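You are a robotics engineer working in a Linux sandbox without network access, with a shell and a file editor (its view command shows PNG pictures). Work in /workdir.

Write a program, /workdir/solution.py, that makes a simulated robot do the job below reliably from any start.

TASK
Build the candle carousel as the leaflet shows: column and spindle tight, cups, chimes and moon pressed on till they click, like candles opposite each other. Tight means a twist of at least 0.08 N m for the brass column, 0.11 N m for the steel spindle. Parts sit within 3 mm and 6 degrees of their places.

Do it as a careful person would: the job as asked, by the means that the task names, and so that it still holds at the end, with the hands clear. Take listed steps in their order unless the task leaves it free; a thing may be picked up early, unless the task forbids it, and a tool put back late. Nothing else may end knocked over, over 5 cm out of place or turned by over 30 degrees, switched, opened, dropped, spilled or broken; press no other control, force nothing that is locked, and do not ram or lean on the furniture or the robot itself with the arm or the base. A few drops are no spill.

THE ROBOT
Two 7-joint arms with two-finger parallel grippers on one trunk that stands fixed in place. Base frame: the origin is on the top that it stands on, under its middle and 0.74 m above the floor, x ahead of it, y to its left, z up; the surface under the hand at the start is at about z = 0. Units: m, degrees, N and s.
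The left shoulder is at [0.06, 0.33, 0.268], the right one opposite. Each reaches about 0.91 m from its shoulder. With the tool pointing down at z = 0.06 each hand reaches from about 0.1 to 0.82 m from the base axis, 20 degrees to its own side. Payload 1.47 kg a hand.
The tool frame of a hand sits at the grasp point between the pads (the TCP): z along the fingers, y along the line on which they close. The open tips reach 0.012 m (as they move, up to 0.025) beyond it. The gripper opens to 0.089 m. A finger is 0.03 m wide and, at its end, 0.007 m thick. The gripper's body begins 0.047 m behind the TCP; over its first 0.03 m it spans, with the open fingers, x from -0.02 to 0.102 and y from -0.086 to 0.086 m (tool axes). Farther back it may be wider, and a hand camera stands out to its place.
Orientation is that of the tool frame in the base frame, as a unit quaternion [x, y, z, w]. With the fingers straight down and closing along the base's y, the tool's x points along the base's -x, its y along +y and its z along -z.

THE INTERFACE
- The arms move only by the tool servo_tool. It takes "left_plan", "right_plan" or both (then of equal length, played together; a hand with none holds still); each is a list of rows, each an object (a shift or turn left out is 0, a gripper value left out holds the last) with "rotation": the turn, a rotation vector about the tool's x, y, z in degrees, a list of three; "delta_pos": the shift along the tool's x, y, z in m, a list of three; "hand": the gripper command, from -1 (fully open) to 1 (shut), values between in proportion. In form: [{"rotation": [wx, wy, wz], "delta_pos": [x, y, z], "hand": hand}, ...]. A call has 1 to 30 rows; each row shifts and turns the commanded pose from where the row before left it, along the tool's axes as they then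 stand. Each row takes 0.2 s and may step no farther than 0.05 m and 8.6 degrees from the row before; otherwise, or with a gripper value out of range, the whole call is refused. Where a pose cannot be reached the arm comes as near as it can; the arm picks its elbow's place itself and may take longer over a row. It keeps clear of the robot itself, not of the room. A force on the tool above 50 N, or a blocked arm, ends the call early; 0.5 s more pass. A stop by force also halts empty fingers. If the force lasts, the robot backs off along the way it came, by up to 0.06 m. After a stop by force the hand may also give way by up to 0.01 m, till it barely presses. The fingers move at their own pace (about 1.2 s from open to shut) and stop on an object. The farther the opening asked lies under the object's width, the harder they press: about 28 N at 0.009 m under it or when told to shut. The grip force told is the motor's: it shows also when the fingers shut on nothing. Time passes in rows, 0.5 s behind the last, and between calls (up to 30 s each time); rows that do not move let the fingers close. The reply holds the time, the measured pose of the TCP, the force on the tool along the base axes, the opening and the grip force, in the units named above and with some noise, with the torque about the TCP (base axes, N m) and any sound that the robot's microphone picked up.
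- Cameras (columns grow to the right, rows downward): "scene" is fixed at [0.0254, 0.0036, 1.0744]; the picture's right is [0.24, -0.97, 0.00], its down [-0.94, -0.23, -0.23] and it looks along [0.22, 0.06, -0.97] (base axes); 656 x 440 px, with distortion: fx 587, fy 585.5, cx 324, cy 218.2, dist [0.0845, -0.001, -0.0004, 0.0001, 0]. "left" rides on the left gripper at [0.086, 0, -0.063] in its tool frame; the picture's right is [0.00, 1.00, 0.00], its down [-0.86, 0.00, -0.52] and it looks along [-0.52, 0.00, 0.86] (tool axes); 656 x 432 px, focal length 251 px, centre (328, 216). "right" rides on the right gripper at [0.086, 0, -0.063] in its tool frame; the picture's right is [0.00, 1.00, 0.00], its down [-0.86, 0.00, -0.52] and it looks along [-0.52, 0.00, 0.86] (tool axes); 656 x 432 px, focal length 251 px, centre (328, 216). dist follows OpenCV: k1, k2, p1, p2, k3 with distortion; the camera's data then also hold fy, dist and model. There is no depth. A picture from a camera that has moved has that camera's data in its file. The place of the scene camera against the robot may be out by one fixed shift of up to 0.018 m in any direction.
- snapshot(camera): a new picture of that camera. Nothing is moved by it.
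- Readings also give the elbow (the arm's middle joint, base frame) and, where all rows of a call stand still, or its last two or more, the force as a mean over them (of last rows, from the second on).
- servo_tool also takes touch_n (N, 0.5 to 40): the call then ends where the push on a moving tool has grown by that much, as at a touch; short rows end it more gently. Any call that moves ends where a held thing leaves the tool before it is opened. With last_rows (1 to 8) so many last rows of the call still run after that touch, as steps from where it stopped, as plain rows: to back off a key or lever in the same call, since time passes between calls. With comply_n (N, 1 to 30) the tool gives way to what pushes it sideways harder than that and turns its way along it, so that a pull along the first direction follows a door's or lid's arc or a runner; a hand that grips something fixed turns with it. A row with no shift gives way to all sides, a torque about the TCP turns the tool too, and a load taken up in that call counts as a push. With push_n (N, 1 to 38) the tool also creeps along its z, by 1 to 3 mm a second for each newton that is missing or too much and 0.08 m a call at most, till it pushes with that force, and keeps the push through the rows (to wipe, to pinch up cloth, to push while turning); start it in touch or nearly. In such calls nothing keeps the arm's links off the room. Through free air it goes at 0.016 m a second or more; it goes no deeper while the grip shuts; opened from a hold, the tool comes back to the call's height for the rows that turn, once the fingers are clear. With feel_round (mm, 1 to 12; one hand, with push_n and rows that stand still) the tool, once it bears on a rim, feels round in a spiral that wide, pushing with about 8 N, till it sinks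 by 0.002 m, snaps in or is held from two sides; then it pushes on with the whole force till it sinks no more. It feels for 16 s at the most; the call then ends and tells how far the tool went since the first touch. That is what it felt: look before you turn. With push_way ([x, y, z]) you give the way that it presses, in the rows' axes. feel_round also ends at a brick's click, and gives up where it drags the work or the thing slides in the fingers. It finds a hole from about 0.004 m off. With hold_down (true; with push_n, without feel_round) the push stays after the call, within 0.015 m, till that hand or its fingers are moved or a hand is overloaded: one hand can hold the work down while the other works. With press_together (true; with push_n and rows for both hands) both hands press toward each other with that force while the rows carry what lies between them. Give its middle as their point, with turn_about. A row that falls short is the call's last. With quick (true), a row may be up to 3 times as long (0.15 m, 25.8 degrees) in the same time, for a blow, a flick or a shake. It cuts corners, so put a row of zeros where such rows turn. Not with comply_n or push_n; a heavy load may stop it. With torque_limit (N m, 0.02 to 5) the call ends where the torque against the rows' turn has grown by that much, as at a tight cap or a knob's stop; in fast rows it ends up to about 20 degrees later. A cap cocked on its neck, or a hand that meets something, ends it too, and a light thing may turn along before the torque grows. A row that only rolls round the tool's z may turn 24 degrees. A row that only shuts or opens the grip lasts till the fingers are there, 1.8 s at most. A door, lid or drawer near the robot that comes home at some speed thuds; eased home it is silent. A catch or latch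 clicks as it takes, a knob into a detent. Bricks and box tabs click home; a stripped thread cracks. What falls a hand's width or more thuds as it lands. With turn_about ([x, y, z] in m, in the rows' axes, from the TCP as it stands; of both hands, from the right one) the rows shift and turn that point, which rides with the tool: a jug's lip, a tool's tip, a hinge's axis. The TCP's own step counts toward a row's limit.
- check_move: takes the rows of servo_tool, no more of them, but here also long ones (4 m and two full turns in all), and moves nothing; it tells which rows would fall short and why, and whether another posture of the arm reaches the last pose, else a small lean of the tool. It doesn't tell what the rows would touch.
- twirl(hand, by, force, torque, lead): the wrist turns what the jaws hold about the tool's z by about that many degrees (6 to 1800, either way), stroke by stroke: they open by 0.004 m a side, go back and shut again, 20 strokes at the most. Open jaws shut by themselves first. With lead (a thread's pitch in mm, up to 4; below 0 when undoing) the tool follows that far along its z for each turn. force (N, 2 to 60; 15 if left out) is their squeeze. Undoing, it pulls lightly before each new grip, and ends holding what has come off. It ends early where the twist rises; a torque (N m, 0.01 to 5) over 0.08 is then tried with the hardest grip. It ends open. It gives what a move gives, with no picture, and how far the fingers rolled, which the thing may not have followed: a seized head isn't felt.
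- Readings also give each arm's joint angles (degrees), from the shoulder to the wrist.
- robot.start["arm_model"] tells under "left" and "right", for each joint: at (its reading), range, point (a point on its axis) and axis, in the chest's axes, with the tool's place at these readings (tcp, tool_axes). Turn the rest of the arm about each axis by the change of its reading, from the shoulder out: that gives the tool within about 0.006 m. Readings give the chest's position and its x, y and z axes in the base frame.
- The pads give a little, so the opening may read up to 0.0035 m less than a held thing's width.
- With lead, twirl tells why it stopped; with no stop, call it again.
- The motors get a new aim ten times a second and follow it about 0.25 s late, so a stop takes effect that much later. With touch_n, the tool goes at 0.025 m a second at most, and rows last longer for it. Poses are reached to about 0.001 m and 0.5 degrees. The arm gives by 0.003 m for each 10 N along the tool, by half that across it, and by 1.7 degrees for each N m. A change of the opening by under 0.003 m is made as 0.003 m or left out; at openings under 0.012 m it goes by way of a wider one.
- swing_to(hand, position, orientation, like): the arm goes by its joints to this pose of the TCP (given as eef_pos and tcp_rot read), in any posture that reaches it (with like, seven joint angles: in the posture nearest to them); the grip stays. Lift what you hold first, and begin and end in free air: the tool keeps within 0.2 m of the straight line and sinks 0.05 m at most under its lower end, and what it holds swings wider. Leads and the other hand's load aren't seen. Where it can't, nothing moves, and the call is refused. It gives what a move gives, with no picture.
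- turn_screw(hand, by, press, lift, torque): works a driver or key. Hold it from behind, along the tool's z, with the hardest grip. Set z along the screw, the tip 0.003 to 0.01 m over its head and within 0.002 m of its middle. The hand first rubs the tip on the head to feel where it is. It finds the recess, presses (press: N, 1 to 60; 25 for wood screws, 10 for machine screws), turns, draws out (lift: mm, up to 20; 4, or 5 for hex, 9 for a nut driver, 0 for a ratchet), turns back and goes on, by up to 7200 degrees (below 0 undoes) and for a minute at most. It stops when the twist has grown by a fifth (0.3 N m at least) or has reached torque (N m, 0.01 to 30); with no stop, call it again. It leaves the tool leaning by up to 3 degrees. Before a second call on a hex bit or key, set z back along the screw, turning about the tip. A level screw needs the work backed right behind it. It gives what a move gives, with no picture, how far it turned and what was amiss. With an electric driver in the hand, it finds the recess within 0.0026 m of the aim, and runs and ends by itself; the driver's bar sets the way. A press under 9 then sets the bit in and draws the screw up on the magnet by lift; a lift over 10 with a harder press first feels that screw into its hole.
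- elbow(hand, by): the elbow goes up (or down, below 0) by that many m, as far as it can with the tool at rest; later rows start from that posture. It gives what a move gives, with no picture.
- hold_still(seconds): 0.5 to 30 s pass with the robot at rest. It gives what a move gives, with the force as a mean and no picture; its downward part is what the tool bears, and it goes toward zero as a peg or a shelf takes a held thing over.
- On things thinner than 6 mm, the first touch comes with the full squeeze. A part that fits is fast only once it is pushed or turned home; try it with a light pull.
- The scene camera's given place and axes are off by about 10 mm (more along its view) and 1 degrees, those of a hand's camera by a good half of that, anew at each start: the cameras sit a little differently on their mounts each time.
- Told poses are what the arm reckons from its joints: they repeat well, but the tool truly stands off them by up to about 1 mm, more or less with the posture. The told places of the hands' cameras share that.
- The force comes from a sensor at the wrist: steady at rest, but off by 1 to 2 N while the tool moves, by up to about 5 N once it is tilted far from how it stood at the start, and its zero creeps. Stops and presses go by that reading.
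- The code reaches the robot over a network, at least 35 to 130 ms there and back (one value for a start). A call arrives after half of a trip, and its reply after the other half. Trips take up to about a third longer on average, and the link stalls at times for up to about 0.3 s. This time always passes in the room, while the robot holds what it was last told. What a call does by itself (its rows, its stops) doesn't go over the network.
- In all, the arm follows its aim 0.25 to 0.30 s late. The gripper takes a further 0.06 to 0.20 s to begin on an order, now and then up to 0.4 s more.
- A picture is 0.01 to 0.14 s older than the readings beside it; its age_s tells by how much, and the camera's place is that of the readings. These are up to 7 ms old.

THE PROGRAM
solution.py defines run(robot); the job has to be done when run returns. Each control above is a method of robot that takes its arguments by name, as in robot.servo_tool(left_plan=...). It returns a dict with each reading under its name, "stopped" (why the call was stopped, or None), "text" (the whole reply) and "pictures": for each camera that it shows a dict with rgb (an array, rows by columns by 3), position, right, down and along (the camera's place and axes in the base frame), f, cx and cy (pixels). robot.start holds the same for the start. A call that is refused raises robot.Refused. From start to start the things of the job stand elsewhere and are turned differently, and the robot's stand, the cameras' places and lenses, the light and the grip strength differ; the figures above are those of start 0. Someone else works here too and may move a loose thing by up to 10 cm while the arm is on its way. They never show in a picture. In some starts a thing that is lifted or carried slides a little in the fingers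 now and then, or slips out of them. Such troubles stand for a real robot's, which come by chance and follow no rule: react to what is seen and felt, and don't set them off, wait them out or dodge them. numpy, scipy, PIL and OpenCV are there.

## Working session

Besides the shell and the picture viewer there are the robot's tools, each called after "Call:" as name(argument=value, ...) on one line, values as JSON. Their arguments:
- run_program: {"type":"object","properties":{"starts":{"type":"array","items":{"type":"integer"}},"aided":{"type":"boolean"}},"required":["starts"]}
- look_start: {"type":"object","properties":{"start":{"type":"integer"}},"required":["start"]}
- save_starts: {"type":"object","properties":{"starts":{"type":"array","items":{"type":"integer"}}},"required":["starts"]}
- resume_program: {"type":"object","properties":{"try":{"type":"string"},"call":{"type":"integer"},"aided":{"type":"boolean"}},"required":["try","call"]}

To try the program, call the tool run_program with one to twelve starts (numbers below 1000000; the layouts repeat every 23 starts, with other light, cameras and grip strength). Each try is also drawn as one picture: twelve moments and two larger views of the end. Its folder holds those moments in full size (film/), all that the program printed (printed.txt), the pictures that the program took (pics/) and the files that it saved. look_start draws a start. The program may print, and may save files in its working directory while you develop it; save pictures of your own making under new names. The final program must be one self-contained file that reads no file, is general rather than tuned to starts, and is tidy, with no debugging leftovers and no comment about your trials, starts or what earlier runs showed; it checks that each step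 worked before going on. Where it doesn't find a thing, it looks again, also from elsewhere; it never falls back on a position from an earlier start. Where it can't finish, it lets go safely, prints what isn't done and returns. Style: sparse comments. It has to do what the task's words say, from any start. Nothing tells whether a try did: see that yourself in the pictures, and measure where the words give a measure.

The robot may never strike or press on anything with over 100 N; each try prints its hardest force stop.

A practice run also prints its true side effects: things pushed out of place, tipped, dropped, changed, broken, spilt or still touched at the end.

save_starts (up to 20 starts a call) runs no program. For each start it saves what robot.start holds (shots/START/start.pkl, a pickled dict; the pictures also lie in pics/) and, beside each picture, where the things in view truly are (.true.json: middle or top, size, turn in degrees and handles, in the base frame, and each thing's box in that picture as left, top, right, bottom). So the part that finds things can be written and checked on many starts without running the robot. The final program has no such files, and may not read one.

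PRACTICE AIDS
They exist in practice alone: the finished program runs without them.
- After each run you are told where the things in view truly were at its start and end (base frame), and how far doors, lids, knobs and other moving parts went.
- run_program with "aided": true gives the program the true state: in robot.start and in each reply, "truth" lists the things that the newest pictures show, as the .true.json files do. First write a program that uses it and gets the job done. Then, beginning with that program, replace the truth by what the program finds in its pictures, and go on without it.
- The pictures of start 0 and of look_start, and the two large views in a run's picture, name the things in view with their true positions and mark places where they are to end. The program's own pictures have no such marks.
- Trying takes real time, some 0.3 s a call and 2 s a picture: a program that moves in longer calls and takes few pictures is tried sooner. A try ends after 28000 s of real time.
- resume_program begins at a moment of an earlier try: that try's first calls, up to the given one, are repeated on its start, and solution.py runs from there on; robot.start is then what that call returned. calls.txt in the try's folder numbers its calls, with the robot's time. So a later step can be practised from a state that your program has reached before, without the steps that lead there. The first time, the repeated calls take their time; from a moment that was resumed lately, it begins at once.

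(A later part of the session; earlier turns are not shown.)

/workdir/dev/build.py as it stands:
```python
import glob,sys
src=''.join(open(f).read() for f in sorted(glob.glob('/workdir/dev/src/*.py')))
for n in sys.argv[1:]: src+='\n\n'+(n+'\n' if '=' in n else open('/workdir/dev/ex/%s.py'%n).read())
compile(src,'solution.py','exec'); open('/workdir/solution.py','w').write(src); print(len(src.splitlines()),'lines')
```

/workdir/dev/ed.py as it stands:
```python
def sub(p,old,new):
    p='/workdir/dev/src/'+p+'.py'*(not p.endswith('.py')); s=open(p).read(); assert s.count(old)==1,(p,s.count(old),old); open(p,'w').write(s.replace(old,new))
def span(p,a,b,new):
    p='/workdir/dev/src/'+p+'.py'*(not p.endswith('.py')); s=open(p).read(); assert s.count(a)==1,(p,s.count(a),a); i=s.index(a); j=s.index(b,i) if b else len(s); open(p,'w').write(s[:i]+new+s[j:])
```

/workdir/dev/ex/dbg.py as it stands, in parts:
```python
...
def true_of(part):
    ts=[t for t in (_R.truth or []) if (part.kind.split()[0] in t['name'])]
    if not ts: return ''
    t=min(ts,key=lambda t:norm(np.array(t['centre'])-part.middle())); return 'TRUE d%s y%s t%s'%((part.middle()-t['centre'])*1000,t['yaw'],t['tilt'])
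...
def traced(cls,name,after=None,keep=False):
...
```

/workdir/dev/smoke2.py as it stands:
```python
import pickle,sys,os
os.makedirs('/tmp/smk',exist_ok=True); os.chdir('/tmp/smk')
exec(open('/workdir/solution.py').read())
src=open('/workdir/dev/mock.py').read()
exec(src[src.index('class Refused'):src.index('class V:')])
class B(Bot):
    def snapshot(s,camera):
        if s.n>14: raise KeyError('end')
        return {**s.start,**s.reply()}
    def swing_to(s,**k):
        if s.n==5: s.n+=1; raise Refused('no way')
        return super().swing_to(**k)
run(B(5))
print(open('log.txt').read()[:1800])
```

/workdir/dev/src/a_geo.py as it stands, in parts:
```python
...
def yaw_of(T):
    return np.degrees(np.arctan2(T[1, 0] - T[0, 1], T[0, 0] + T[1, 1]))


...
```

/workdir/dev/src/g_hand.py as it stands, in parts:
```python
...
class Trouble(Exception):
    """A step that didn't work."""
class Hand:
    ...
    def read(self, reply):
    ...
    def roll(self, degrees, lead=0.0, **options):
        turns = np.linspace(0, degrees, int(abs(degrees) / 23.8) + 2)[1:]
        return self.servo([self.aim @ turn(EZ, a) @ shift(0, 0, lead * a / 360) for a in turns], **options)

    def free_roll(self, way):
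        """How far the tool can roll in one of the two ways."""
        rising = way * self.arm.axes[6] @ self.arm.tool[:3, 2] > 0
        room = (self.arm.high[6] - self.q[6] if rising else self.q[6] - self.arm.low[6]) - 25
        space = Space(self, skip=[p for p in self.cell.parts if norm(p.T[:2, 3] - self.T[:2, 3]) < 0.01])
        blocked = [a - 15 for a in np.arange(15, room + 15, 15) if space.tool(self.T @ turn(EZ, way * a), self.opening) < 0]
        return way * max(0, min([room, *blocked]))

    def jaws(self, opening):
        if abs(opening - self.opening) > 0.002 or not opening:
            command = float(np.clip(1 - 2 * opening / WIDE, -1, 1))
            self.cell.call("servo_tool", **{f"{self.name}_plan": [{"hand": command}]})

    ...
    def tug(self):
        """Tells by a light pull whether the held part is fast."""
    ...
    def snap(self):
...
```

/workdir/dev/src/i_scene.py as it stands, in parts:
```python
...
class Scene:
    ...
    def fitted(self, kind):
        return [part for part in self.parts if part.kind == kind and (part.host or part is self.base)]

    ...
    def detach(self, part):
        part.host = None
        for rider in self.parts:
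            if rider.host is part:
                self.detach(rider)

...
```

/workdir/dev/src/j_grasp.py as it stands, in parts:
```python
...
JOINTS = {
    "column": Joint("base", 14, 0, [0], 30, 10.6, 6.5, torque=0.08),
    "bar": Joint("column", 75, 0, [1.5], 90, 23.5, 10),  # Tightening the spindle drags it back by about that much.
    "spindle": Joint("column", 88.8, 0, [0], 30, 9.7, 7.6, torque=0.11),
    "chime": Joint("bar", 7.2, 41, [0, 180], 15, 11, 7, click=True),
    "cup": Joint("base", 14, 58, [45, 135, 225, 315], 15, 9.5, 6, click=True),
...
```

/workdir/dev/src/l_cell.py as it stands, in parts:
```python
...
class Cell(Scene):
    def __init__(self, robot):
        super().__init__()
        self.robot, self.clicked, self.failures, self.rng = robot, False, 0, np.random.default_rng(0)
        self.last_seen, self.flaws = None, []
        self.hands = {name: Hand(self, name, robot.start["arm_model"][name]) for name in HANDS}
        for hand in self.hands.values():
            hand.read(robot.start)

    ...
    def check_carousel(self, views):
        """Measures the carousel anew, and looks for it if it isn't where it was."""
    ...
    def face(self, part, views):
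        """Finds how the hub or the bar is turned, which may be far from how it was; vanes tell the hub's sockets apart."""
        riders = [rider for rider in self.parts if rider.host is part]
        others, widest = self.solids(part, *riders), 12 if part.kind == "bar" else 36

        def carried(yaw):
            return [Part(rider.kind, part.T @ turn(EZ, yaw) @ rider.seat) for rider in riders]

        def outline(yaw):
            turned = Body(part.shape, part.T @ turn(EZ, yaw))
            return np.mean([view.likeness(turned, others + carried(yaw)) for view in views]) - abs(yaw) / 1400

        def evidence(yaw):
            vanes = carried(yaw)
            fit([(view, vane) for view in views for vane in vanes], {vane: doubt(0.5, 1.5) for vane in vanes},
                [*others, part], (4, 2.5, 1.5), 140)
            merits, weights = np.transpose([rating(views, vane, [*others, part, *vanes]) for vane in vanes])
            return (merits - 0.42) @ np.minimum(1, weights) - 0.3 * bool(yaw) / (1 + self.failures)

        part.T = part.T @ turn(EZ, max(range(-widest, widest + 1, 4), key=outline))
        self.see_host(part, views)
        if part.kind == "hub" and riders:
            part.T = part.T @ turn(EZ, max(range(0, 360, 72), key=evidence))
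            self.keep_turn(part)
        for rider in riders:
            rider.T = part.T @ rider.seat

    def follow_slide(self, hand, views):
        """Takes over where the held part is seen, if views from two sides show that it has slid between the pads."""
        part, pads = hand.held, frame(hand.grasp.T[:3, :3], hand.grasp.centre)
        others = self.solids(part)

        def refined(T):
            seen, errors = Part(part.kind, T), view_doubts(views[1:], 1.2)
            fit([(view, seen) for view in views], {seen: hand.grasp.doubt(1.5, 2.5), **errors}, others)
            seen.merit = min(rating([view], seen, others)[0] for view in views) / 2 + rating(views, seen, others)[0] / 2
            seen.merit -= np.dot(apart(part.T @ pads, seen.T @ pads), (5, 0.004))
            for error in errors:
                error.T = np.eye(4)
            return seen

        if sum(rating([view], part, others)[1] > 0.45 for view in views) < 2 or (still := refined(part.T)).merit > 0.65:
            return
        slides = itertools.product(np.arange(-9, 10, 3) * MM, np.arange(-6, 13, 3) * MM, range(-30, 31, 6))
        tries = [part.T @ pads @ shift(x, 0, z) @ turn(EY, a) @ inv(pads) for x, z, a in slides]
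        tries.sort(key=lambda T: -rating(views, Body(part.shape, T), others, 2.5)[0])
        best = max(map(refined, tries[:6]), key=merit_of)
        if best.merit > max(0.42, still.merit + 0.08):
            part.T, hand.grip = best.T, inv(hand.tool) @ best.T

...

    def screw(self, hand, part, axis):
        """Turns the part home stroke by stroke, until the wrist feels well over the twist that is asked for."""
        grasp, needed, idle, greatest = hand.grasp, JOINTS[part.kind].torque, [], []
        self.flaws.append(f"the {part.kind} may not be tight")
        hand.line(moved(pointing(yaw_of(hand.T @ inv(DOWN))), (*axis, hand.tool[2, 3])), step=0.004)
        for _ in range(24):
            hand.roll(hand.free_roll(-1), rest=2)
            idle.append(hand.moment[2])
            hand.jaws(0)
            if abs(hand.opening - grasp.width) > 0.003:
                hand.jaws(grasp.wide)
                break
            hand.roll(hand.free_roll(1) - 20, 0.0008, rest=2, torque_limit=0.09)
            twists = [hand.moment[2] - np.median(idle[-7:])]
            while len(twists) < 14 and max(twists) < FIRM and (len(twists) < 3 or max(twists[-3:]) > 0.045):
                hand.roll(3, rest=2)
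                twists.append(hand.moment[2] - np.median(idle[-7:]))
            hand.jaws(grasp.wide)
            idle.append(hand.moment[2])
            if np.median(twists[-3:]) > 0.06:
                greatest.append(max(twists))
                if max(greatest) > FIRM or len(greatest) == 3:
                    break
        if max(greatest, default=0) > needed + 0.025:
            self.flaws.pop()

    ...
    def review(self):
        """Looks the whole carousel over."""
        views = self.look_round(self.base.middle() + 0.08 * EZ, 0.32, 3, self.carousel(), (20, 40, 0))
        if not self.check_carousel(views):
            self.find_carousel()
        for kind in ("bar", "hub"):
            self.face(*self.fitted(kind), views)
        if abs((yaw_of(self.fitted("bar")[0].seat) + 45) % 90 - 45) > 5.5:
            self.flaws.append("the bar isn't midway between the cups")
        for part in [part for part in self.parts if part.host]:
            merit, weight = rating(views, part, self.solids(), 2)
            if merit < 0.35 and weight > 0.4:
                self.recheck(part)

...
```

```bash
cd /workdir && cat > /tmp/e.py <<'E'
exec(open('/workdir/dev/ed.py').read())
sub('l_cell','''        self.last_seen, self.flaws = None, []
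''','''        self.last_seen, self.flaws, self.refits = None, [], 0
''')
sub('l_cell','''12 if part.kind == "bar" else 36''','''12 if part.kind == "bar" and riders else 36''')
sub('l_cell','''    def follow_slide(self, hand, views):''','''    def bar_askew(self, views):
        """How far the bar is seen to be turned from midway between the cups."""
        bar, = self.fitted("bar")
        self.face(bar, views)
        return abs((yaw_of(bar.seat) + 45) % 90 - 45)

    def follow_slide(self, hand, views):''')
sub('l_cell','''    def screw(self, hand, part, axis):''','''    def mind_bar(self, hand, spindle):
        """Unscrews the spindle again if the bar has turned under it, so that both are fitted anew."""
        views = [hand.snap()]
        if self.refits < 2 and self.check_carousel(views) and self.bar_askew(views) > 4.5:
            self.refits += 1
            for _ in range(16):
                hand.roll(hand.free_roll(-1), 0.0008, rest=2)
                if not hand.tug():
                    for part in (spindle, *self.fitted("bar")):
                        self.detach(part)
                    hand.held = spindle
                    self.flaws.pop()
                    raise Trouble("the bar has turned under the spindle")
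                hand.jaws(hand.grasp.wide)
                hand.roll(hand.free_roll(1), rest=2)
                hand.jaws(0)

    def screw(self, hand, part, axis):''')
sub('l_cell','''torque_limit=0.09)
''','''torque_limit=0.09)
            if part.kind == "spindle" and not greatest:
                self.mind_bar(hand, part)
''')
sub('l_cell','''        for kind in ("bar", "hub"):
            self.face(*self.fitted(kind), views)
        if abs((yaw_of(self.fitted("bar")[0].seat) + 45) % 90 - 45) > 5.5:
            self.flaws.append("the bar isn't midway between the cups")
''','''        if self.bar_askew(views) > 5.5:
            self.flaws.append("the bar isn't midway between the cups")
        self.face(*self.fitted("hub"), views)
''')
E
python3 /tmp/e.py && cat > dev/ex/askew.py <<'E'
STOP='cup'
_J=JOINTS['bar']; JOINTS['bar']=_J._replace(bearings=[9.5]); _mb=Cell.mind_bar; _N=[0]
def _m(s,hand,sp):
    _N[0]+=1; JOINTS['bar']=_J
    if _N[0]<6: return
    return _mb(s,hand,sp)
Cell.mind_bar=_m
traced(Cell,'bar_askew',lambda r,s,v:'%.1f %s'%(r,true_of(s.fitted('bar')[0])))
E
python3 dev/build.py pk dbg askew "CAP=5400" "MOST=14"; python3 dev/smoke2.py 2>&1 | tail -2 | cut -c1-200
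```

```text
2633 lines
#12 t0   . snap right
#13 t0   . swing r [ 304.3 -270.   215.6] F [0. 0. 0.] Mz 0.00 o 88.7 q [-40 -63  41 153  36  84 15
```

Call:
run_program(starts=[143,73,75,76], aided=true)

```text
start 143: the program ran to its end; ended at 2762 s after 1672 calls; force stops 0; side effects: cc bell1 is still touched; picture: runs/038_start143/film.png
truly, at the start (base frame, m): carousel base middle [0.351, -0.058, 0.013], turned -169.0 degrees; purple spell candle middle [0.255, 0.266, 0.054], turned -90.0 degrees; white spell candle middle [0.325, 0.266, 0.054], turned -90.0 degrees; purple spell candle middle [0.395, 0.266, 0.054], turned -90.0 degrees; white spell candle middle [0.465, 0.266, 0.054], turned -90.0 degrees; bell bar middle [0.196, -0.278, 0.009], turned 86.0 degrees; rotor hub middle [0.411, -0.341, 0.035], turned 169.0 degrees; rotor vane middle [0.302, -0.423, 0.02], turned -90.0 degrees; rotor vane middle [0.36, -0.423, 0.02], turned -90.0 degrees; rotor vane middle [0.418, -0.423, 0.02], turned -90.0 degrees; rotor vane middle [0.437, -0.241, 0.014], turned -159.0 degrees; candle cup middle [0.255, 0.191, 0.032], turned -90.0 degrees; candle cup middle [0.325, 0.191, 0.032], turned -90.0 degrees; candle cup middle [0.395, 0.191, 0.032], turned -90.0 degrees; candle cup middle [0.465, 0.191, 0.032], turned -90.0 degrees; brass column middle [0.43, 0.111, 0.058], turned -90.0 degrees
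truly, at the end (base frame, m): carousel base middle [0.351, -0.058, 0.013], turned -169.0 degrees; purple spell candle middle [0.255, 0.266, 0.054], turned -90.0 degrees; white spell candle middle [0.325, 0.266, 0.054], turned -90.0 degrees; purple spell candle middle [0.395, 0.266, 0.054], turned -90.0 degrees; white spell candle middle [0.465, 0.266, 0.054], turned -90.0 degrees; bell bar middle [0.351, -0.058, 0.099], turned -126.0 degrees; rotor hub middle [0.411, -0.341, 0.035], turned 169.0 degrees; rotor vane middle [0.094, -0.447, 0.01], turned -65.0 degrees; rotor vane middle [0.302, -0.423, 0.02], turned -90.0 degrees; rotor vane middle [0.36, -0.423, 0.02], turned -90.0 degrees; rotor vane middle [0.418, -0.423, 0.02], turned -90.0 degrees; rotor vane middle [0.437, -0.241, 0.014], turned -159.0 degrees; candle cup middle [0.255, 0.191, 0.032], turned -90.0 degrees; candle cup middle [0.325, 0.191, 0.032], turned -90.0 degrees; candle cup middle [0.395, 0.191, 0.032], turned -90.0 degrees; candle cup middle [0.465, 0.191, 0.032], turned -90.0 degrees
Trouble: the bar has turned under the spindle.
Trouble: the bar has turned under the spindle.
Trouble: the chime didn't go in.
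Trouble: the chime didn't go in.
Trouble: the chime didn't go in.
Trouble: the chime didn't go in.
Trouble: the chime didn't go in.
Trouble: the chime didn't click.
Trouble: the chime didn't go in.
Trouble: the chime didn't go in.
Trouble: the chime didn't go in.
Trouble: the chime didn't go in.
Trouble: the chime didn't go in.
Trouble: the chime didn't go in.
Trouble: the chime didn't go in.
ERR TimeoutError('troubles') [('run', 2615), ('run', 2465), ('counted', 2610)]
end: unfitted 17 calls 1668 t 2762 wall 4516 cpu 155

start 73: the program ran to its end; ended at 2757 s after 1669 calls; force stops 0; side effects: cc bell1 is still touched; picture: runs/038_start73/film.png
truly, at the start (base frame, m): carousel base middle [0.295, 0.047, 0.013], turned 4.0 degrees; white spell candle middle [0.275, 0.416, 0.054], turned -90.0 degrees; purple spell candle middle [0.345, 0.416, 0.054], turned -90.0 degrees; white spell candle middle [0.415, 0.416, 0.054], turned -90.0 degrees; bell bar middle [0.135, -0.083, 0.02], turned -42.0 degrees; rotor hub middle [0.355, -0.134, 0.035], turned -90.0 degrees; rotor vane middle [0.018, -0.204, 0.01], turned 161.0 degrees; rotor vane middle [0.252, -0.273, 0.02], turned -90.0 degrees; rotor vane middle [0.31, -0.273, 0.02], turned -90.0 degrees; rotor vane middle [0.368, -0.273, 0.02], turned -90.0 degrees; rotor vane middle [0.455, -0.267, 0.014], turned -144.0 degrees; candle cup middle [0.205, 0.341, 0.032], turned -90.0 degrees; candle cup middle [0.275, 0.341, 0.032], turned -90.0 degrees; candle cup middle [0.345, 0.341, 0.032], turned -90.0 degrees; candle cup middle [0.415, 0.341, 0.032], turned -90.0 degrees; brass column middle [0.38, 0.261, 0.058], turned -90.0 degrees
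truly, at the end (base frame, m): carousel base middle [0.294, 0.047, 0.013], turned 3.0 degrees; white spell candle middle [0.275, 0.416, 0.054], turned -90.0 degrees; purple spell candle middle [0.345, 0.416, 0.054], turned -90.0 degrees; white spell candle middle [0.415, 0.416, 0.054], turned -90.0 degrees; bell bar middle [0.294, 0.047, 0.099], turned -123.0 degrees; rotor hub middle [0.355, -0.134, 0.035], turned -90.0 degrees; rotor vane middle [0.018, -0.204, 0.01], turned 161.0 degrees; rotor vane middle [0.252, -0.273, 0.02], turned -90.0 degrees; rotor vane middle [0.31, -0.273, 0.02], turned -90.0 degrees; rotor vane middle [0.368, -0.273, 0.02], turned -90.0 degrees; rotor vane middle [0.455, -0.267, 0.014], turned -144.0 degrees; candle cup middle [0.205, 0.341, 0.032], turned -90.0 degrees; candle cup middle [0.275, 0.341, 0.032], turned -90.0 degrees; candle cup middle [0.345, 0.341, 0.032], turned -90.0 degrees; candle cup middle [0.415, 0.341, 0.032], turned -90.0 degrees; brass column middle [0.294, 0.047, 0.064], turned -121.0 degrees
Trouble: the bar has turned under the spindle.
Trouble: the bar has turned under the spindle.
Trouble: the chime didn't click.
Trouble: the chime didn't click.
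Trouble: the chime didn't click.
Trouble: the chime didn't go in.
Trouble: the chime didn't click.
Trouble: the chime didn't go in.
Trouble: the chime didn't go in.
Trouble: the chime didn't go in.
Trouble: the chime didn't go in.
Trouble: the chime didn't go in.
Trouble: the chime didn't click.
Trouble: the chime didn't click.
Trouble: the chime didn't go in.
ERR TimeoutError('troubles') [('run', 2615), ('run', 2465), ('counted', 2610)]
end: unfitted 17 calls 1666 t 2757 wall 4957 cpu 190

start 75: the program ran to its end; ended at 2713 s after 1578 calls; force stops 0; side effects: cc bell1 is still touched; picture: runs/038_start75/film.png
truly, at the start (base frame, m): carousel base middle [0.336, 0.032, 0.013], turned 53.0 degrees; purple spell candle middle [0.248, 0.372, 0.054], turned -90.0 degrees; white spell candle middle [0.318, 0.371, 0.054], turned -90.0 degrees; purple spell candle middle [0.388, 0.371, 0.054], turned -90.0 degrees; white spell candle middle [0.458, 0.37, 0.054], turned -90.0 degrees; bell bar middle [0.25, -0.199, 0.028], turned -90.0 degrees; rotor hub middle [0.447, -0.123, 0.027], turned -130.0 degrees; rotor vane middle [0.101, -0.246, 0.01], turned -15.0 degrees; rotor vane middle [0.246, -0.352, 0.018], turned 108.0 degrees; rotor vane middle [0.36, -0.323, 0.02], turned -90.0 degrees; rotor vane middle [0.418, -0.323, 0.02], turned -90.0 degrees; rotor vane middle [0.476, -0.323, 0.02], turned -90.0 degrees; candle cup middle [0.247, 0.297, 0.032], turned -90.0 degrees; candle cup middle [0.317, 0.296, 0.032], turned -90.0 degrees; candle cup middle [0.387, 0.296, 0.032], turned -90.0 degrees; candle cup middle [0.457, 0.295, 0.032], turned -90.0 degrees
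truly, at the end (base frame, m): carousel base middle [0.336, 0.032, 0.013], turned 53.0 degrees; purple spell candle middle [0.248, 0.372, 0.054], turned -90.0 degrees; white spell candle middle [0.458, 0.37, 0.054], turned -90.0 degrees; bell bar middle [0.336, 0.032, 0.099], turned -25.0 degrees; rotor hub middle [0.447, -0.122, 0.026], turned -130.0 degrees; rotor vane middle [0.101, -0.246, 0.01], turned -15.0 degrees; rotor vane middle [0.246, -0.352, 0.018], turned 108.0 degrees; rotor vane middle [0.36, -0.323, 0.02], turned -90.0 degrees; rotor vane middle [0.418, -0.323, 0.02], turned -90.0 degrees; rotor vane middle [0.476, -0.323, 0.02], turned -90.0 degrees; candle cup middle [0.247, 0.297, 0.032], turned -90.0 degrees; candle cup middle [0.317, 0.296, 0.032], turned -90.0 degrees; candle cup middle [0.457, 0.295, 0.032], turned -90.0 degrees; brass column middle [0.336, 0.032, 0.064], turned -94.0 degrees; steel spindle middle [0.336, 0.032, 0.14], turned -73.0 degrees; copper chime middle [0.38, -0.219, 0.032], turned -3.0 degrees
Trouble: the bar has turned under the spindle.
Trouble: the bar has turned under the spindle.
Trouble: the chime didn't go in.
Trouble: the chime didn't go in.
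Trouble: the chime didn't go in.
Trouble: the chime didn't go in.
Trouble: the chime didn't go in.
Trouble: the chime didn't go in.
Trouble: the chime didn't go in.
Trouble: the chime didn't go in.
Trouble: the chime didn't go in.
Trouble: the chime isn't where it was.
Trouble: the chime didn't go in.
Trouble: the chime didn't go in.
Trouble: the chime didn't go in.
ERR TimeoutError('troubles') [('run', 2615), ('run', 2465), ('counted', 2610)]
end: unfitted 17 calls 1578 t 2713 wall 4654 cpu 157

start 76: the program ran to its end; ended at 2765 s after 1674 calls; force stops 1, the hardest at 55 N; side effects: cc bell0 is still touched; picture: runs/038_start76/film.png
truly, at the start (base frame, m): carousel base middle [0.287, 0.082, 0.013], turned -94.0 degrees; white spell candle middle [0.275, 0.416, 0.054], turned -90.0 degrees; purple spell candle middle [0.345, 0.416, 0.054], turned -90.0 degrees; white spell candle middle [0.415, 0.416, 0.054], turned -90.0 degrees; bell bar middle [0.179, -0.079, 0.024], turned -54.0 degrees; rotor hub middle [0.363, -0.153, 0.035], turned 157.0 degrees; rotor vane middle [0.064, -0.195, 0.01], turned 70.0 degrees; rotor vane middle [0.176, -0.184, 0.014], turned -2.0 degrees; rotor vane middle [0.31, -0.273, 0.02], turned -90.0 degrees; rotor vane middle [0.368, -0.273, 0.02], turned -90.0 degrees; rotor vane middle [0.426, -0.273, 0.02], turned -90.0 degrees; candle cup middle [0.205, 0.341, 0.032], turned -90.0 degrees; candle cup middle [0.275, 0.341, 0.032], turned -90.0 degrees; candle cup middle [0.345, 0.341, 0.032], turned -90.0 degrees; candle cup middle [0.415, 0.341, 0.032], turned -90.0 degrees; brass column middle [0.38, 0.261, 0.058], turned -90.0 degrees
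truly, at the end (base frame, m): carousel base middle [0.286, 0.081, 0.013], turned -96.0 degrees; purple spell candle middle [0.205, 0.416, 0.054], turned -90.0 degrees; white spell candle middle [0.275, 0.416, 0.054], turned -90.0 degrees; bell bar middle [0.286, 0.082, 0.099], turned -79.0 degrees; rotor hub middle [0.363, -0.153, 0.035], turned 157.0 degrees; rotor vane middle [0.064, -0.195, 0.01], turned 70.0 degrees; rotor vane middle [0.176, -0.184, 0.014], turned -2.0 degrees; rotor vane middle [0.31, -0.273, 0.02], turned -90.0 degrees; rotor vane middle [0.368, -0.273, 0.02], turned -90.0 degrees; candle cup middle [0.205, 0.341, 0.032], turned -90.0 degrees; candle cup middle [0.275, 0.341, 0.032], turned -90.0 degrees; brass column middle [0.286, 0.081, 0.064], turned 53.0 degrees; steel spindle middle [0.286, 0.081, 0.14], turned -32.0 degrees; copper chime middle [0.326, 0.072, 0.128], turned -108.0 degrees; copper chime middle [0.281, -0.18, 0.032], turned -18.0 degrees; moon finial middle [0.43, -0.189, 0.024], turned -98.0 degrees
Trouble: the bar has turned under the spindle.
Trouble: the bar has turned under the spindle.
Trouble: the chime didn't go in.
Trouble: the chime didn't go in.
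Trouble: the chime didn't go in.
Trouble: the chime didn't go in.
Trouble: the chime didn't click.
Trouble: the chime slipped out of the fingers.
Trouble: the right hand was stopped: stopped in row 3 (right hand): the force on the tool passed its limit at 55 N (the readings are from after the stop); the commanded pose is now the measured one.
Trouble: the chime didn't go in.
Trouble: the chime didn't go in.
Trouble: the chime didn't go in.
Trouble: the chime didn't go in.
Trouble: the chime didn't go in.
Trouble: the chime didn't go in.
ERR TimeoutError('troubles') [('run', 2615), ('run', 2465), ('counted', 2610)]
end: unfitted 17 calls 1644 t 2765 wall 4704 cpu 202
```

```bash
cd /workdir; for k in 143 73 75 76; do echo "== $k"; grep -E 'bar_askew|PRINT|sits bar|< sits|< pick|< inspect|< bites' runs/038_start$k/log.txt | grep -v '> ' | cut -c1-170 | sed -n '1,42p'; done
```

```text
== 143
#114 t223 < pick grasp [ 0.  0. 62.] w17.7 fam (0, 1) lean 0 
#133 t256 < bites True 
#171 t324 < sits True [352.7 -57.7 13.7] y11.4 t0.1 0.74 TRUE d[ 1.8  0.3 -1.1] y-114.0 t0 
#196 t371 < pick grasp [41.  0. 13.] w4.8 fam None lean 1 
#238 t429 < sits True [351.3 -56.7 89.0] y-69.4 t0.0 0.64 TRUE d[ 0.3  1.3 -1.2] y-69.0 t0 
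#255 t455 < pick grasp [ 0.  0. 29.] w16.1 fam (0, 1) lean 0 
#275 t492 < bites True 
#311 t565 < bar_askew 37.4 TRUE d[-0.4 -0.1 -1.5] y-41.0 t0 
#360 t656 PRINT Trouble: the bar has turned under the spindle.
#381 t692 < pick grasp [0.  0.  7.5] w17.6 fam (0, 1) lean 0 
#404 t720 < sits True [350.8 -58.3 89.0] y-77.3 t0.0 0.59 TRUE d[-0.2 -0.3 -1.2] y-77.0 t0 
#424 t753 < pick grasp [ 0.  0. 29.] w16.1 fam (0, 1) lean 0 
#444 t788 < bites True 
#450 t799 < bar_askew 14.4 TRUE d[-0.1 -0.  -1.1] y26.0 t0 
#470 t836 PRINT Trouble: the bar has turned under the spindle.
#491 t873 < pick grasp [0.  0.  7.5] w17.6 fam (0, 1) lean 1 
#508 t894 < sits True [351.1 -58.0 89.0] y13.0 t0.0 0.63 TRUE d[ 0.1  0.  -1.2] y13.0 t0 
#529 t932 < pick grasp [ 0.  0. 29.] w16.1 fam (0, 1) lean 0 
#550 t970 < bites True 
#630 t1098 < sits True [353.0 -58.5 102.8] y11.4 t0.0 0.43  
#649 t1123 < pick grasp [ 0.  0. 22.] w12.3 fam (0, 1) lean 2 
#701 t1200 PRINT Trouble: the chime didn't go in.
#727 t1243 < pick grasp [ 0.  0. 22.] w12.3 fam (0, 1) lean 1 
#790 t1340 PRINT Trouble: the chime didn't go in.
#818 t1388 < pick grasp [ 0.  0. 22.] w12.3 fam (0, 1) lean 1 
#870 t1482 PRINT Trouble: the chime didn't go in.
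#896 t1522 < pick grasp [ 0.  0. 22.] w12.3 fam (0, -1) lean 1 
#947 t1619 PRINT Trouble: the chime didn't go in.
#972 t1660 < pick grasp [ 0.  0. 22.] w12.3 fam (0, 1) lean 0 
#1023 t1737 PRINT Trouble: the chime didn't go in.
#1048 t1777 < pick grasp [ 0.  0. 22.] w12.3 fam (0, -1) lean 1 
#1127 t1893 PRINT Trouble: the chime didn't click.
#1153 t1935 < pick grasp [ 0.  0. 22.] w12.3 fam (0, -1) lean 1 
#1209 t2020 PRINT Trouble: the chime didn't go in.
#1236 t2063 < pick grasp [ 0.  0. 22.] w12.3 fam (0, 1) lean 1 
#1287 t2148 PRINT Trouble: the chime didn't go in.
#1312 t2190 < pick grasp [ 0.  0. 22.] w12.3 fam (0, 1) lean 1 
#1363 t2271 PRINT Trouble: the chime didn't go in.
#1388 t2311 < pick grasp [ 0.  0. 22.] w12.3 fam (0, -1) lean 1 
#1439 t2390 PRINT Trouble: the chime didn't go in.
#1464 t2434 < pick grasp [ 0.  0. 22.] w12.3 fam (0, 1) lean 1 
#1513 t2499 PRINT Trouble: the chime didn't go in.
== 73
#63 t137 < inspect 2 views m0.63 GONE [297.4 490.0 13.0] y-174.0 t172.7 cpu 1.2
#81 t168 < pick grasp [ 0.  0. 62.] w17.7 fam (0, -1) lean 1 
#101 t200 < bites True 
#144 t277 < sits True [295.4 46.6 14.0] y3.4 t0.1 0.53 TRUE d[ 1.4 -0.3 -0.7] y-131.0 t0 
#162 t307 < pick grasp [0.  0.  7.5] w17.6 fam (3, -1) lean 13 
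#184 t337 < sits True [293.9 47.3 89.0] y-167.2 t0.0 0.67 TRUE d[-0.1  0.3 -1.1] y-167.0 t0 
#201 t366 < pick grasp [ 0.  0. 29.] w16.1 fam (0, 1) lean 0 
#220 t402 < bites True 
#256 t481 < bar_askew 26.4 TRUE d[ 1.3  0.4 -1.3] y-23.0 t0 
#302 t575 PRINT Trouble: the bar has turned under the spindle.
#326 t623 < inspect 2 views m0.44 GONE [326.3 -46.9 15.1] y-4.0 t5.9 cpu 1.1
#341 t652 < pick grasp [0.  0.  7.5] w17.6 fam (0, -1) lean 0 
#364 t682 < sits True [294.6 47.5 89.0] y-175.1 t0.0 0.67 TRUE d[ 0.6  0.5 -1.1] y5.0 t0 
#380 t705 < pick grasp [ 0.  0. 29.] w16.1 fam (0, -1) lean 0 
#401 t743 < bites True 
#407 t755 < bar_askew 32.1 TRUE d[ 0.8  0.4 -1.9] y151.0 t0 
#420 t779 PRINT Trouble: the bar has turned under the spindle.
#444 t822 < inspect 2 views m0.47 GONE [387.9 509.4 11.5] y91.7 t4.3 cpu 1.1
#458 t842 < pick grasp [0.  0.  7.5] w17.6 fam (0, -1) lean 1 
#475 t864 < sits True [294.3 47.4 89.0] y5.5 t0.0 0.72 TRUE d[ 0.3  0.4 -2.1] y-175.0 t0 
#491 t886 < pick grasp [ 0.  0. 29.] w16.1 fam (0, -1) lean 0 
#512 t924 < bites True 
#582 t1051 < sits True [294.3 47.7 102.8] y3.5 t0.0 0.76  
#601 t1080 < pick grasp [ 0.  0. 22.] w12.3 fam (0, -1) lean 1 
#645 t1142 PRINT Trouble: the chime didn't click.
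#679 t1194 < pick grasp [ 0.  0. 22.] w12.3 fam (0, 1) lean 2 
#730 t1268 PRINT Trouble: the chime didn't click.
#758 t1317 < pick grasp [ 0.  0. 22.] w12.3 fam (0, -1) lean 1 
#804 t1386 PRINT Trouble: the chime didn't click.
#829 t1430 < pick grasp [ 0.  0. 22.] w12.3 fam (0, 1) lean 1 
#877 t1502 PRINT Trouble: the chime didn't go in.
#903 t1545 < pick grasp [ 0.  0. 22.] w12.3 fam (0, -1) lean 0 
#931 t1589 PRINT Trouble: the chime didn't click.
#956 t1631 < pick grasp [ 0.  0. 22.] w12.3 fam (0, -1) lean 1 
#1009 t1718 PRINT Trouble: the chime didn't go in.
#1036 t1765 < pick grasp [ 0.  0. 22.] w12.3 fam (0, 1) lean 1 
#1086 t1840 PRINT Trouble: the chime didn't go in.
#1113 t1884 < pick grasp [ 0.  0. 22.] w12.3 fam (0, 1) lean 1 
#1164 t1973 PRINT Trouble: the chime didn't go in.
#1189 t2016 < pick grasp [ 0.  0. 22.] w12.3 fam (0, -1) lean 2 
#1239 t2098 PRINT Trouble: the chime didn't go in.
#1266 t2147 < pick grasp [ 0.  0. 22.] w12.3 fam (0, -1) lean 0 
== 75
#48 t110 < inspect 2 views m0.47 GONE [353.2 101.0 -2.4] y-162.3 t75.4 cpu 1.2
#89 t178 < pick grasp [ 0.  0. 62.] w17.7 fam (0, -1) lean 0 
#111 t219 < bites True 
#142 t275 < sits True [335.6 31.5 13.8] y53.2 t0.1 0.87  
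#162 t308 < pick grasp [0.  0.  7.5] w17.6 fam (0, -1) lean 0 
#179 t332 < sits True [336.0 32.1 89.0] y-27.1 t0.0 0.57 TRUE d[ 0.   0.1 -1.1] y-27.0 t0 
#197 t365 < pick grasp [ 0.  0. 29.] w16.1 fam (0, 1) lean 0 
#224 t411 < bites True 
#260 t490 < bar_askew 8.6 TRUE d[-0.4 -0.4 -0.9] y135.0 t0 
#308 t582 PRINT Trouble: the bar has turned under the spindle.
#348 t655 < pick grasp [0.  0.  7.5] w17.6 fam (0, -1) lean 1 
#365 t677 < sits True [335.6 31.5 89.0] y-35.3 t0.0 0.72 TRUE d[-0.4  0.5 -1.2] y145.0 t0 
#382 t698 < pick grasp [ 0.  0. 29.] w16.1 fam (0, -1) lean 0 
#402 t732 < bites True 
#408 t744 < bar_askew 28.9 TRUE d[-0.6 -0.8 -1.1] y-164.0 t0 
#427 t782 PRINT Trouble: the bar has turned under the spindle.
#448 t821 < pick grasp [0.  0.  7.5] w17.6 fam (0, -1) lean 1 
#471 t850 < sits True [335.5 31.5 89.0] y-125.2 t0.0 0.75 TRUE d[-0.5 -0.5 -1.1] y-125.0 t0 
#487 t871 < pick grasp [ 0.  0. 29.] w16.1 fam (0, -1) lean 0 
#507 t914 < bites True 
#593 t1061 < sits True [335.3 31.6 102.8] y53.2 t0.0 0.74  
#611 t1086 < pick grasp [ 0.  0. 22.] w12.3 fam (0, 1) lean 1 
#677 t1182 PRINT Trouble: the chime didn't go in.
#706 t1232 < pick grasp [ 0.  0. 22.] w12.3 fam (0, -1) lean 1 
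#759 t1318 PRINT Trouble: the chime didn't go in.
#786 t1361 < pick grasp [ 0.  0. 22.] w12.3 fam (0, -1) lean 1 
#842 t1464 PRINT Trouble: the chime didn't go in.
#868 t1509 < pick grasp [ 0.  0. 22.] w12.3 fam (0, -1) lean 1 
#929 t1617 PRINT Trouble: the chime didn't go in.
#956 t1663 < pick grasp [ 0.  0. 22.] w12.3 fam (0, -1) lean 1 
#1007 t1741 PRINT Trouble: the chime didn't go in.
#1034 t1790 < pick grasp [ 0.  0. 22.] w12.3 fam (0, 1) lean 0 
#1081 t1866 PRINT Trouble: the chime didn't go in.
#1107 t1911 < pick grasp [ 0.  0. 22.] w12.3 fam (0, -1) lean 1 
#1160 t1996 PRINT Trouble: the chime didn't go in.
#1187 t2042 < pick grasp [ 0.  0. 22.] w12.3 fam (0, 1) lean 1 
#1243 t2144 PRINT Trouble: the chime didn't go in.
#1269 t2188 < pick grasp [ 0.  0. 22.] w12.3 fam (0, 1) lean 1 
#1322 t2280 PRINT Trouble: the chime didn't go in.
#1343 t2316 < pick TROUBLE the chime isn't where it was
#1343 t2316 PRINT Trouble: the chime isn't where it was.
#1353 t2331 < inspect 2 views m0.78 GONE [319.9 -219.8 16.8] y-23.8 t1.6 
== 76
#73 t172 < inspect 2 views m0.38 GONE [576.2 323.1 8.5] y79.5 t18.4 cpu 1.2
#89 t204 < inspect 2 views m0.57 GONE [254.2 234.9 31.4] y57.5 t3.3 cpu 1.2
#109 t240 < pick grasp [ 0.  0. 62.] w17.7 fam (0, 1) lean 0 
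#128 t283 < bites True 
#168 t357 < sits True [286.6 82.7 13.0] y85.5 t0.1 0.71 TRUE d[-0.4  0.8 -1.7] y55.0 t0 
#190 t403 < pick grasp [0.  0.  7.5] w17.6 fam (3, 1) lean 11 
#207 t424 < sits True [286.4 82.3 89.0] y-84.9 t0.0 0.57 TRUE d[-0.6 -0.7 -1.1] y-85.0 t0 
#224 t452 < pick grasp [ 0.  0. 29.] w16.1 fam (0, 1) lean 0 
#245 t490 < bites True 
#281 t564 < bar_askew 20.6 TRUE d[ 0.8  0.4 -1.6] y106.0 t0 
#332 t657 PRINT Trouble: the bar has turned under the spindle.
#356 t706 < inspect 2 views m0.42 GONE [314.7 41.9 29.0] y-56.2 t7.7 cpu 1.3
#371 t726 < pick grasp [0.  0.  7.5] w17.6 fam (0, 1) lean 1 
#388 t748 < sits True [286.9 82.5 89.0] y-3.6 t0.0 0.57 TRUE d[-0.1  0.5 -1.2] y176.0 t0 
#404 t770 < pick grasp [ 0.  0. 29.] w16.1 fam (0, 1) lean 0 
#424 t806 < bites True 
#430 t817 < bar_askew 22.1 TRUE d[ 0.7  0.  -2. ] y17.0 t0 
#450 t855 PRINT Trouble: the bar has turned under the spindle.
#474 t904 < inspect 2 views m0.47 GONE [208.2 36.8 -4.8] y59.9 t65.0 cpu 1.3
#488 t924 < pick grasp [0.  0.  7.5] w17.6 fam (0, 1) lean 1 
#505 t945 < sits True [286.1 82.4 89.0] y176.9 t0.0 0.62 TRUE d[ 0.1  0.4 -2.2] y-3.0 t0 
#521 t966 < pick grasp [ 0.  0. 29.] w16.1 fam (0, 1) lean 0 
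#541 t1002 < bites True 
#615 t1126 < sits True [286.3 82.8 102.8] y85.1 t0.0 0.65  
#634 t1156 < pick grasp [ 0.  0. 22.] w12.3 fam (0, 1) lean 1 
#684 t1227 PRINT Trouble: the chime didn't go in.
#718 t1289 < inspect 2 views m0.61 GONE [478.3 -17.3 24.1] y-74.7 t26.9 
#736 t1316 < pick grasp [ 0.  0. 22.] w12.3 fam (0, -1) lean 1 
#797 t1408 PRINT Trouble: the chime didn't go in.
#848 t1500 < pick grasp [ 0.  0. 22.] w12.3 fam (0, -1) lean 2 
#904 t1585 PRINT Trouble: the chime didn't go in.
#932 t1634 < pick grasp [ 0.  0. 22.] w12.3 fam (0, 1) lean 0 
#988 t1721 PRINT Trouble: the chime didn't go in.
#1022 t1776 < pick grasp [ 0.  0. 22.] w12.3 fam (0, 1) lean 2 
#1067 t1844 PRINT Trouble: the chime didn't click.
#1096 t1893 < pick TROUBLE the chime slipped out of the fingers
#1096 t1893 PRINT Trouble: the chime slipped out of the fingers.
#1125 t1941 < pick grasp [ 0.  0. 22.] w12.3 fam (0, 1) lean 0 
#1166 t1995 PRINT Trouble: the right hand was stopped: stopped in row 3 (right hand): the force on the tool passed its limit at 55 N (the readings are from after the stop
#1198 t2048 < pick grasp [ 0.  0. 22.] w12.3 fam (0, 1) lean 1 
#1254 t2146 PRINT Trouble: the chime didn't go in.
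#1280 t2193 < pick grasp [ 0.  0. 22.] w12.3 fam (0, 1) lean 0 
```

```bash
cd /workdir && awk '/^#(42[4-9]|4[34][0-9]|450) /' runs/038_start143/log.txt | cut -c1-200; diff -r dev/keep/src_036 dev/src | head -70
```

```text
#424 t753   . servo l [357.7 379.4 169.3] F [ 0.7  0.4 -0.3] Mz 0.00 o 16.0 q [-34 -32  24 154  15  57  -9] !! head pan, tilt: [-10.5, 62.3]
#424 t753 < pick grasp [ 0.  0. 29.] w16.1 fam (0, 1) lean 0 
#424 t753 < fetch left cpu 2.3
#424 t753 > place left
#424 t753 > bring left
#425 t756   . swing l [351.3 -57.3 170.9] F [ 0.2  0.2 -0.6] Mz 0.00 o 16.0 q [ 14   8  40 119  -6  55  39] off 3 !! head pan, tilt: [-10.5, 62.3]
#426 t756   . snap left
#426 t756 > check_carousel
#426 t756 < check_carousel True [353.1 -58.2 -0.0] y11.4 t0.0 0.82/1.00 
#427 t758   . servo l [352.1 -57.5 172.8] F [ 0.2  0.3 -0.6] Mz -0.01 o 16.0 q [ 14   8  40 119  -6  55  39] !! head pan, tilt: [-10.5, 62.3]
#428 t759   . servo l [352.1 -58.1 162.9] F [ 0.4  0.1 -0.4] Mz 0.01 o 16.0 q [ 14   9  40 119  -7  54  40] !! head pan, tilt: [-10.5, 62.3]
#429 t762   . swing r [ 353.  -174.2  203.3] F [-0.2  0.3 -0.2] Mz -0.03 o 25.6 q [ -6 -14  -7 156  67  80  39] off 1 !! head pan, tilt: [-10.5, 62.3]
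#430 t763   . servo r [ 353.3 -174.4  186.3] F [ 0.   0.3 -0.2] Mz 0.00 o 25.6 q [ -6 -11  -7 156  68  79  35] !! head pan, tilt: [-10.5, 62.3]
#431 t763   . snap right
#432 t763   . snap left
#432 t763 > follow_slide left
#432 t763 < follow_slide 2 views slid [-0.1 0.1 -0.4 | 0.1 -0.1 0.0] 
#432 t763 > measure left column
#432 t763 < measure 0.67 slid [1.4 -0.6 0.8 | -0.0 -0.5 0.1] host [352.8 -58.2 13.3] y11.4 t0.4 0.77 
#432 t763 > insert left column
#433 t765   . servo l [350.3 -57.  158.4] F [ 0.5  0.3 -0.4] Mz 0.00 o 16.0 q [ 14   9  40 121  -7  52  39] !! head pan, tilt: [-10.5, 62.3]
#434 t766   . servo l [350.2 -57.  151.2] F [ 0.6 -2.2 -0.5] Mz 0.00 o 16.0 q [ 14  10  40 121  -8  51  40] !! head pan, tilt: [-10.5, 62.3] | stopped in row 7 (left hand): TOUCH; 
#434 t766 < insert True left [-0.2 -0.2  5.7] 
#434 t766 > bites left
#435 t767   . servo r [ 353.2 -174.5  203.6] F [ 0.   0.4 -0.3] Mz 0.00 o 25.6 q [ -6 -14  -7 156  67  80  39] !! head pan, tilt: [-10.5, 62.3]
#436 t770   . swing r [ 300.1 -319.8  300.3] F [ 0.1  0.2 -0.4] Mz -0.01 o 25.6 q [ -5 -49   5 144   4  85 148] off 1 !! head pan, tilt: [-10.5, 62.3]
#437 t772   . servo l [350.2 -57.  151.2] F [ 1.4 -4.  -2.6] Mz 0.01 o 16.0 q [ 14  10  40 121  -8  51  40] !! head pan, tilt: [-10.5, 62.3]
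#438 t775   . servo l [351.4 -59.6 151.6] F [-2.2  1.3 -1.7] Mz -0.01 o 16.0 q [ 26   9  29 121  -6  51 149] !! head pan, tilt: [-10.5, 62.3]
#439 t776   . servo l [351.5 -59.6 151.6] F [-3.   2.   0.2] Mz 0.00 o 16.0 q [ 26   9  29 121  -6  51 149] !! head pan, tilt: [-10.5, 62.3]
#440 t782   . servo l [353.2 -57.7 151. ] F [-4.9  0.5  1. ] Mz 0.01 o 16.0 q [  0  15  56 119 -16  54 -94] !! head pan, tilt: [-10.5, 62.3]
#441 t784   . servo l [352.9 -58.9 150.8] F [-3.9  0.2  0.7] Mz 0.02 o 16.0 q [  -9   19   66  119  -22   55 -138] !! head pan, tilt: [-10.5, 62.3]
#442 t786   . servo l [352.8 -58.7 150.9] F [-3.3 -1.2 -1.6] Mz 0.01 o 16.0 q [  -9   19   66  120  -22   55 -139] !! head pan, tilt: [-10.5, 62.3]
#443 t787   . servo l [352.8 -58.8 150.9] F [-2.8 -0.3 -3.2] Mz -0.01 o 16.0 q [  -9   19   66  119  -22   55 -139] !! head pan, tilt: [-10.5, 62.3]
#444 t788   . servo l [352.8 -58.7 150.9] F [-3.3 -1.2 -1.7] Mz 0.01 o 16.0 q [  -9   19   66  120  -22   54 -139] !! head pan, tilt: [-10.5, 62.3]
#444 t788 < bites True 
#445 t789   . servo l [352.9 -58.8 150.9] F [0.1 0.5 0.1] Mz 0.00 o 24.0 q [  -9   19   66  120  -22   55 -139] !! head pan, tilt: [-10.5, 62.3]
#445 t789 > screw left spindle
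#446 t790   . servo l [354.2 -57.7 150.5] F [0.2 0.3 0.6] Mz 0.00 o 24.0 q [  -9   20   66  119  -22   55 -139] !! head pan, tilt: [-10.5, 62.3]
#447 t794   . servo l [353.8 -58.3 151.5] F [0.4 0.3 0.2] Mz 0.00 o 24.0 q [ 27   9  27 120  -5  52 138] !! head pan, tilt: [-10.5, 62.3]
#448 t795   . servo l [351.8 -58.  150.9] F [-2.   1.2  1.1] Mz -0.01 o 16.0 q [ 27   9  27 120  -5  52 138] !! head pan, tilt: [-10.5, 62.3]
#449 t799   . servo l [351.5 -57.9 150.4] F [-3.6  0.1  1.2] Mz 0.01 o 16.0 q [  -6   17   62  120  -18   53 -120] !! head pan, tilt: [-10.5, 62.3]
#450 t799   . snap left
#450 t799 > check_carousel
#450 t799 < check_carousel True [350.4 -58.2 -0.0] y11.6 t0.0 0.82/1.00 
#450 t799 > bar_askew
#450 t799 > face bar
#450 t799 < face [350.9 -58.0 89.1] y-64.0 t0.0 seat yaw -75.6 0.18 
#450 t799 < bar_askew 14.4 TRUE d[-0.1 -0.  -1.1] y26.0 t0 
diff -r dev/keep/src_036/l_cell.py dev/src/l_cell.py
16c16
<         self.last_seen, self.flaws = None, []
---
>         self.last_seen, self.flaws, self.refits = None, [], 0
174c174
<         others, widest = self.solids(part, *riders), 12 if part.kind == "bar" else 36
---
>         others, widest = self.solids(part, *riders), 12 if part.kind == "bar" and riders else 36
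197a198,203
>     def bar_askew(self, views):
>         """How far the bar is seen to be turned from midway between the cups."""
>         bar, = self.fitted("bar")
>         self.face(bar, views)
>         return abs((yaw_of(bar.seat) + 45) % 90 - 45)
> 
467a474,490
>     def mind_bar(self, hand, spindle):
>         """Unscrews the spindle again if the bar has turned under it, so that both are fitted anew."""
>         views = [hand.snap()]
>         if self.refits < 2 and self.check_carousel(views) and self.bar_askew(views) > 4.5:
>             self.refits += 1
>             for _ in range(16):
>                 hand.roll(hand.free_roll(-1), 0.0008, rest=2)
>                 if not hand.tug():
>                     for part in (spindle, *self.fitted("bar")):
>                         self.detach(part)
>                     hand.held = spindle
>                     self.flaws.pop()
>                     raise Trouble("the bar has turned under the spindle")
>                 hand.jaws(hand.grasp.wide)
>                 hand.roll(hand.free_roll(1), rest=2)
>                 hand.jaws(0)
> 
480a504,505
>             if part.kind == "spindle" and not greatest:
>                 self.mind_bar(hand, part)
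565,567c590
<         for kind in ("bar", "hub"):
<             self.face(*self.fitted(kind), views)
<         if abs((yaw_of(self.fitted("bar")[0].seat) + 45) % 90 - 45) > 5.5:
---
>         if self.bar_askew(views) > 5.5:
568a592
>         self.face(*self.fitted("hub"), views)
```

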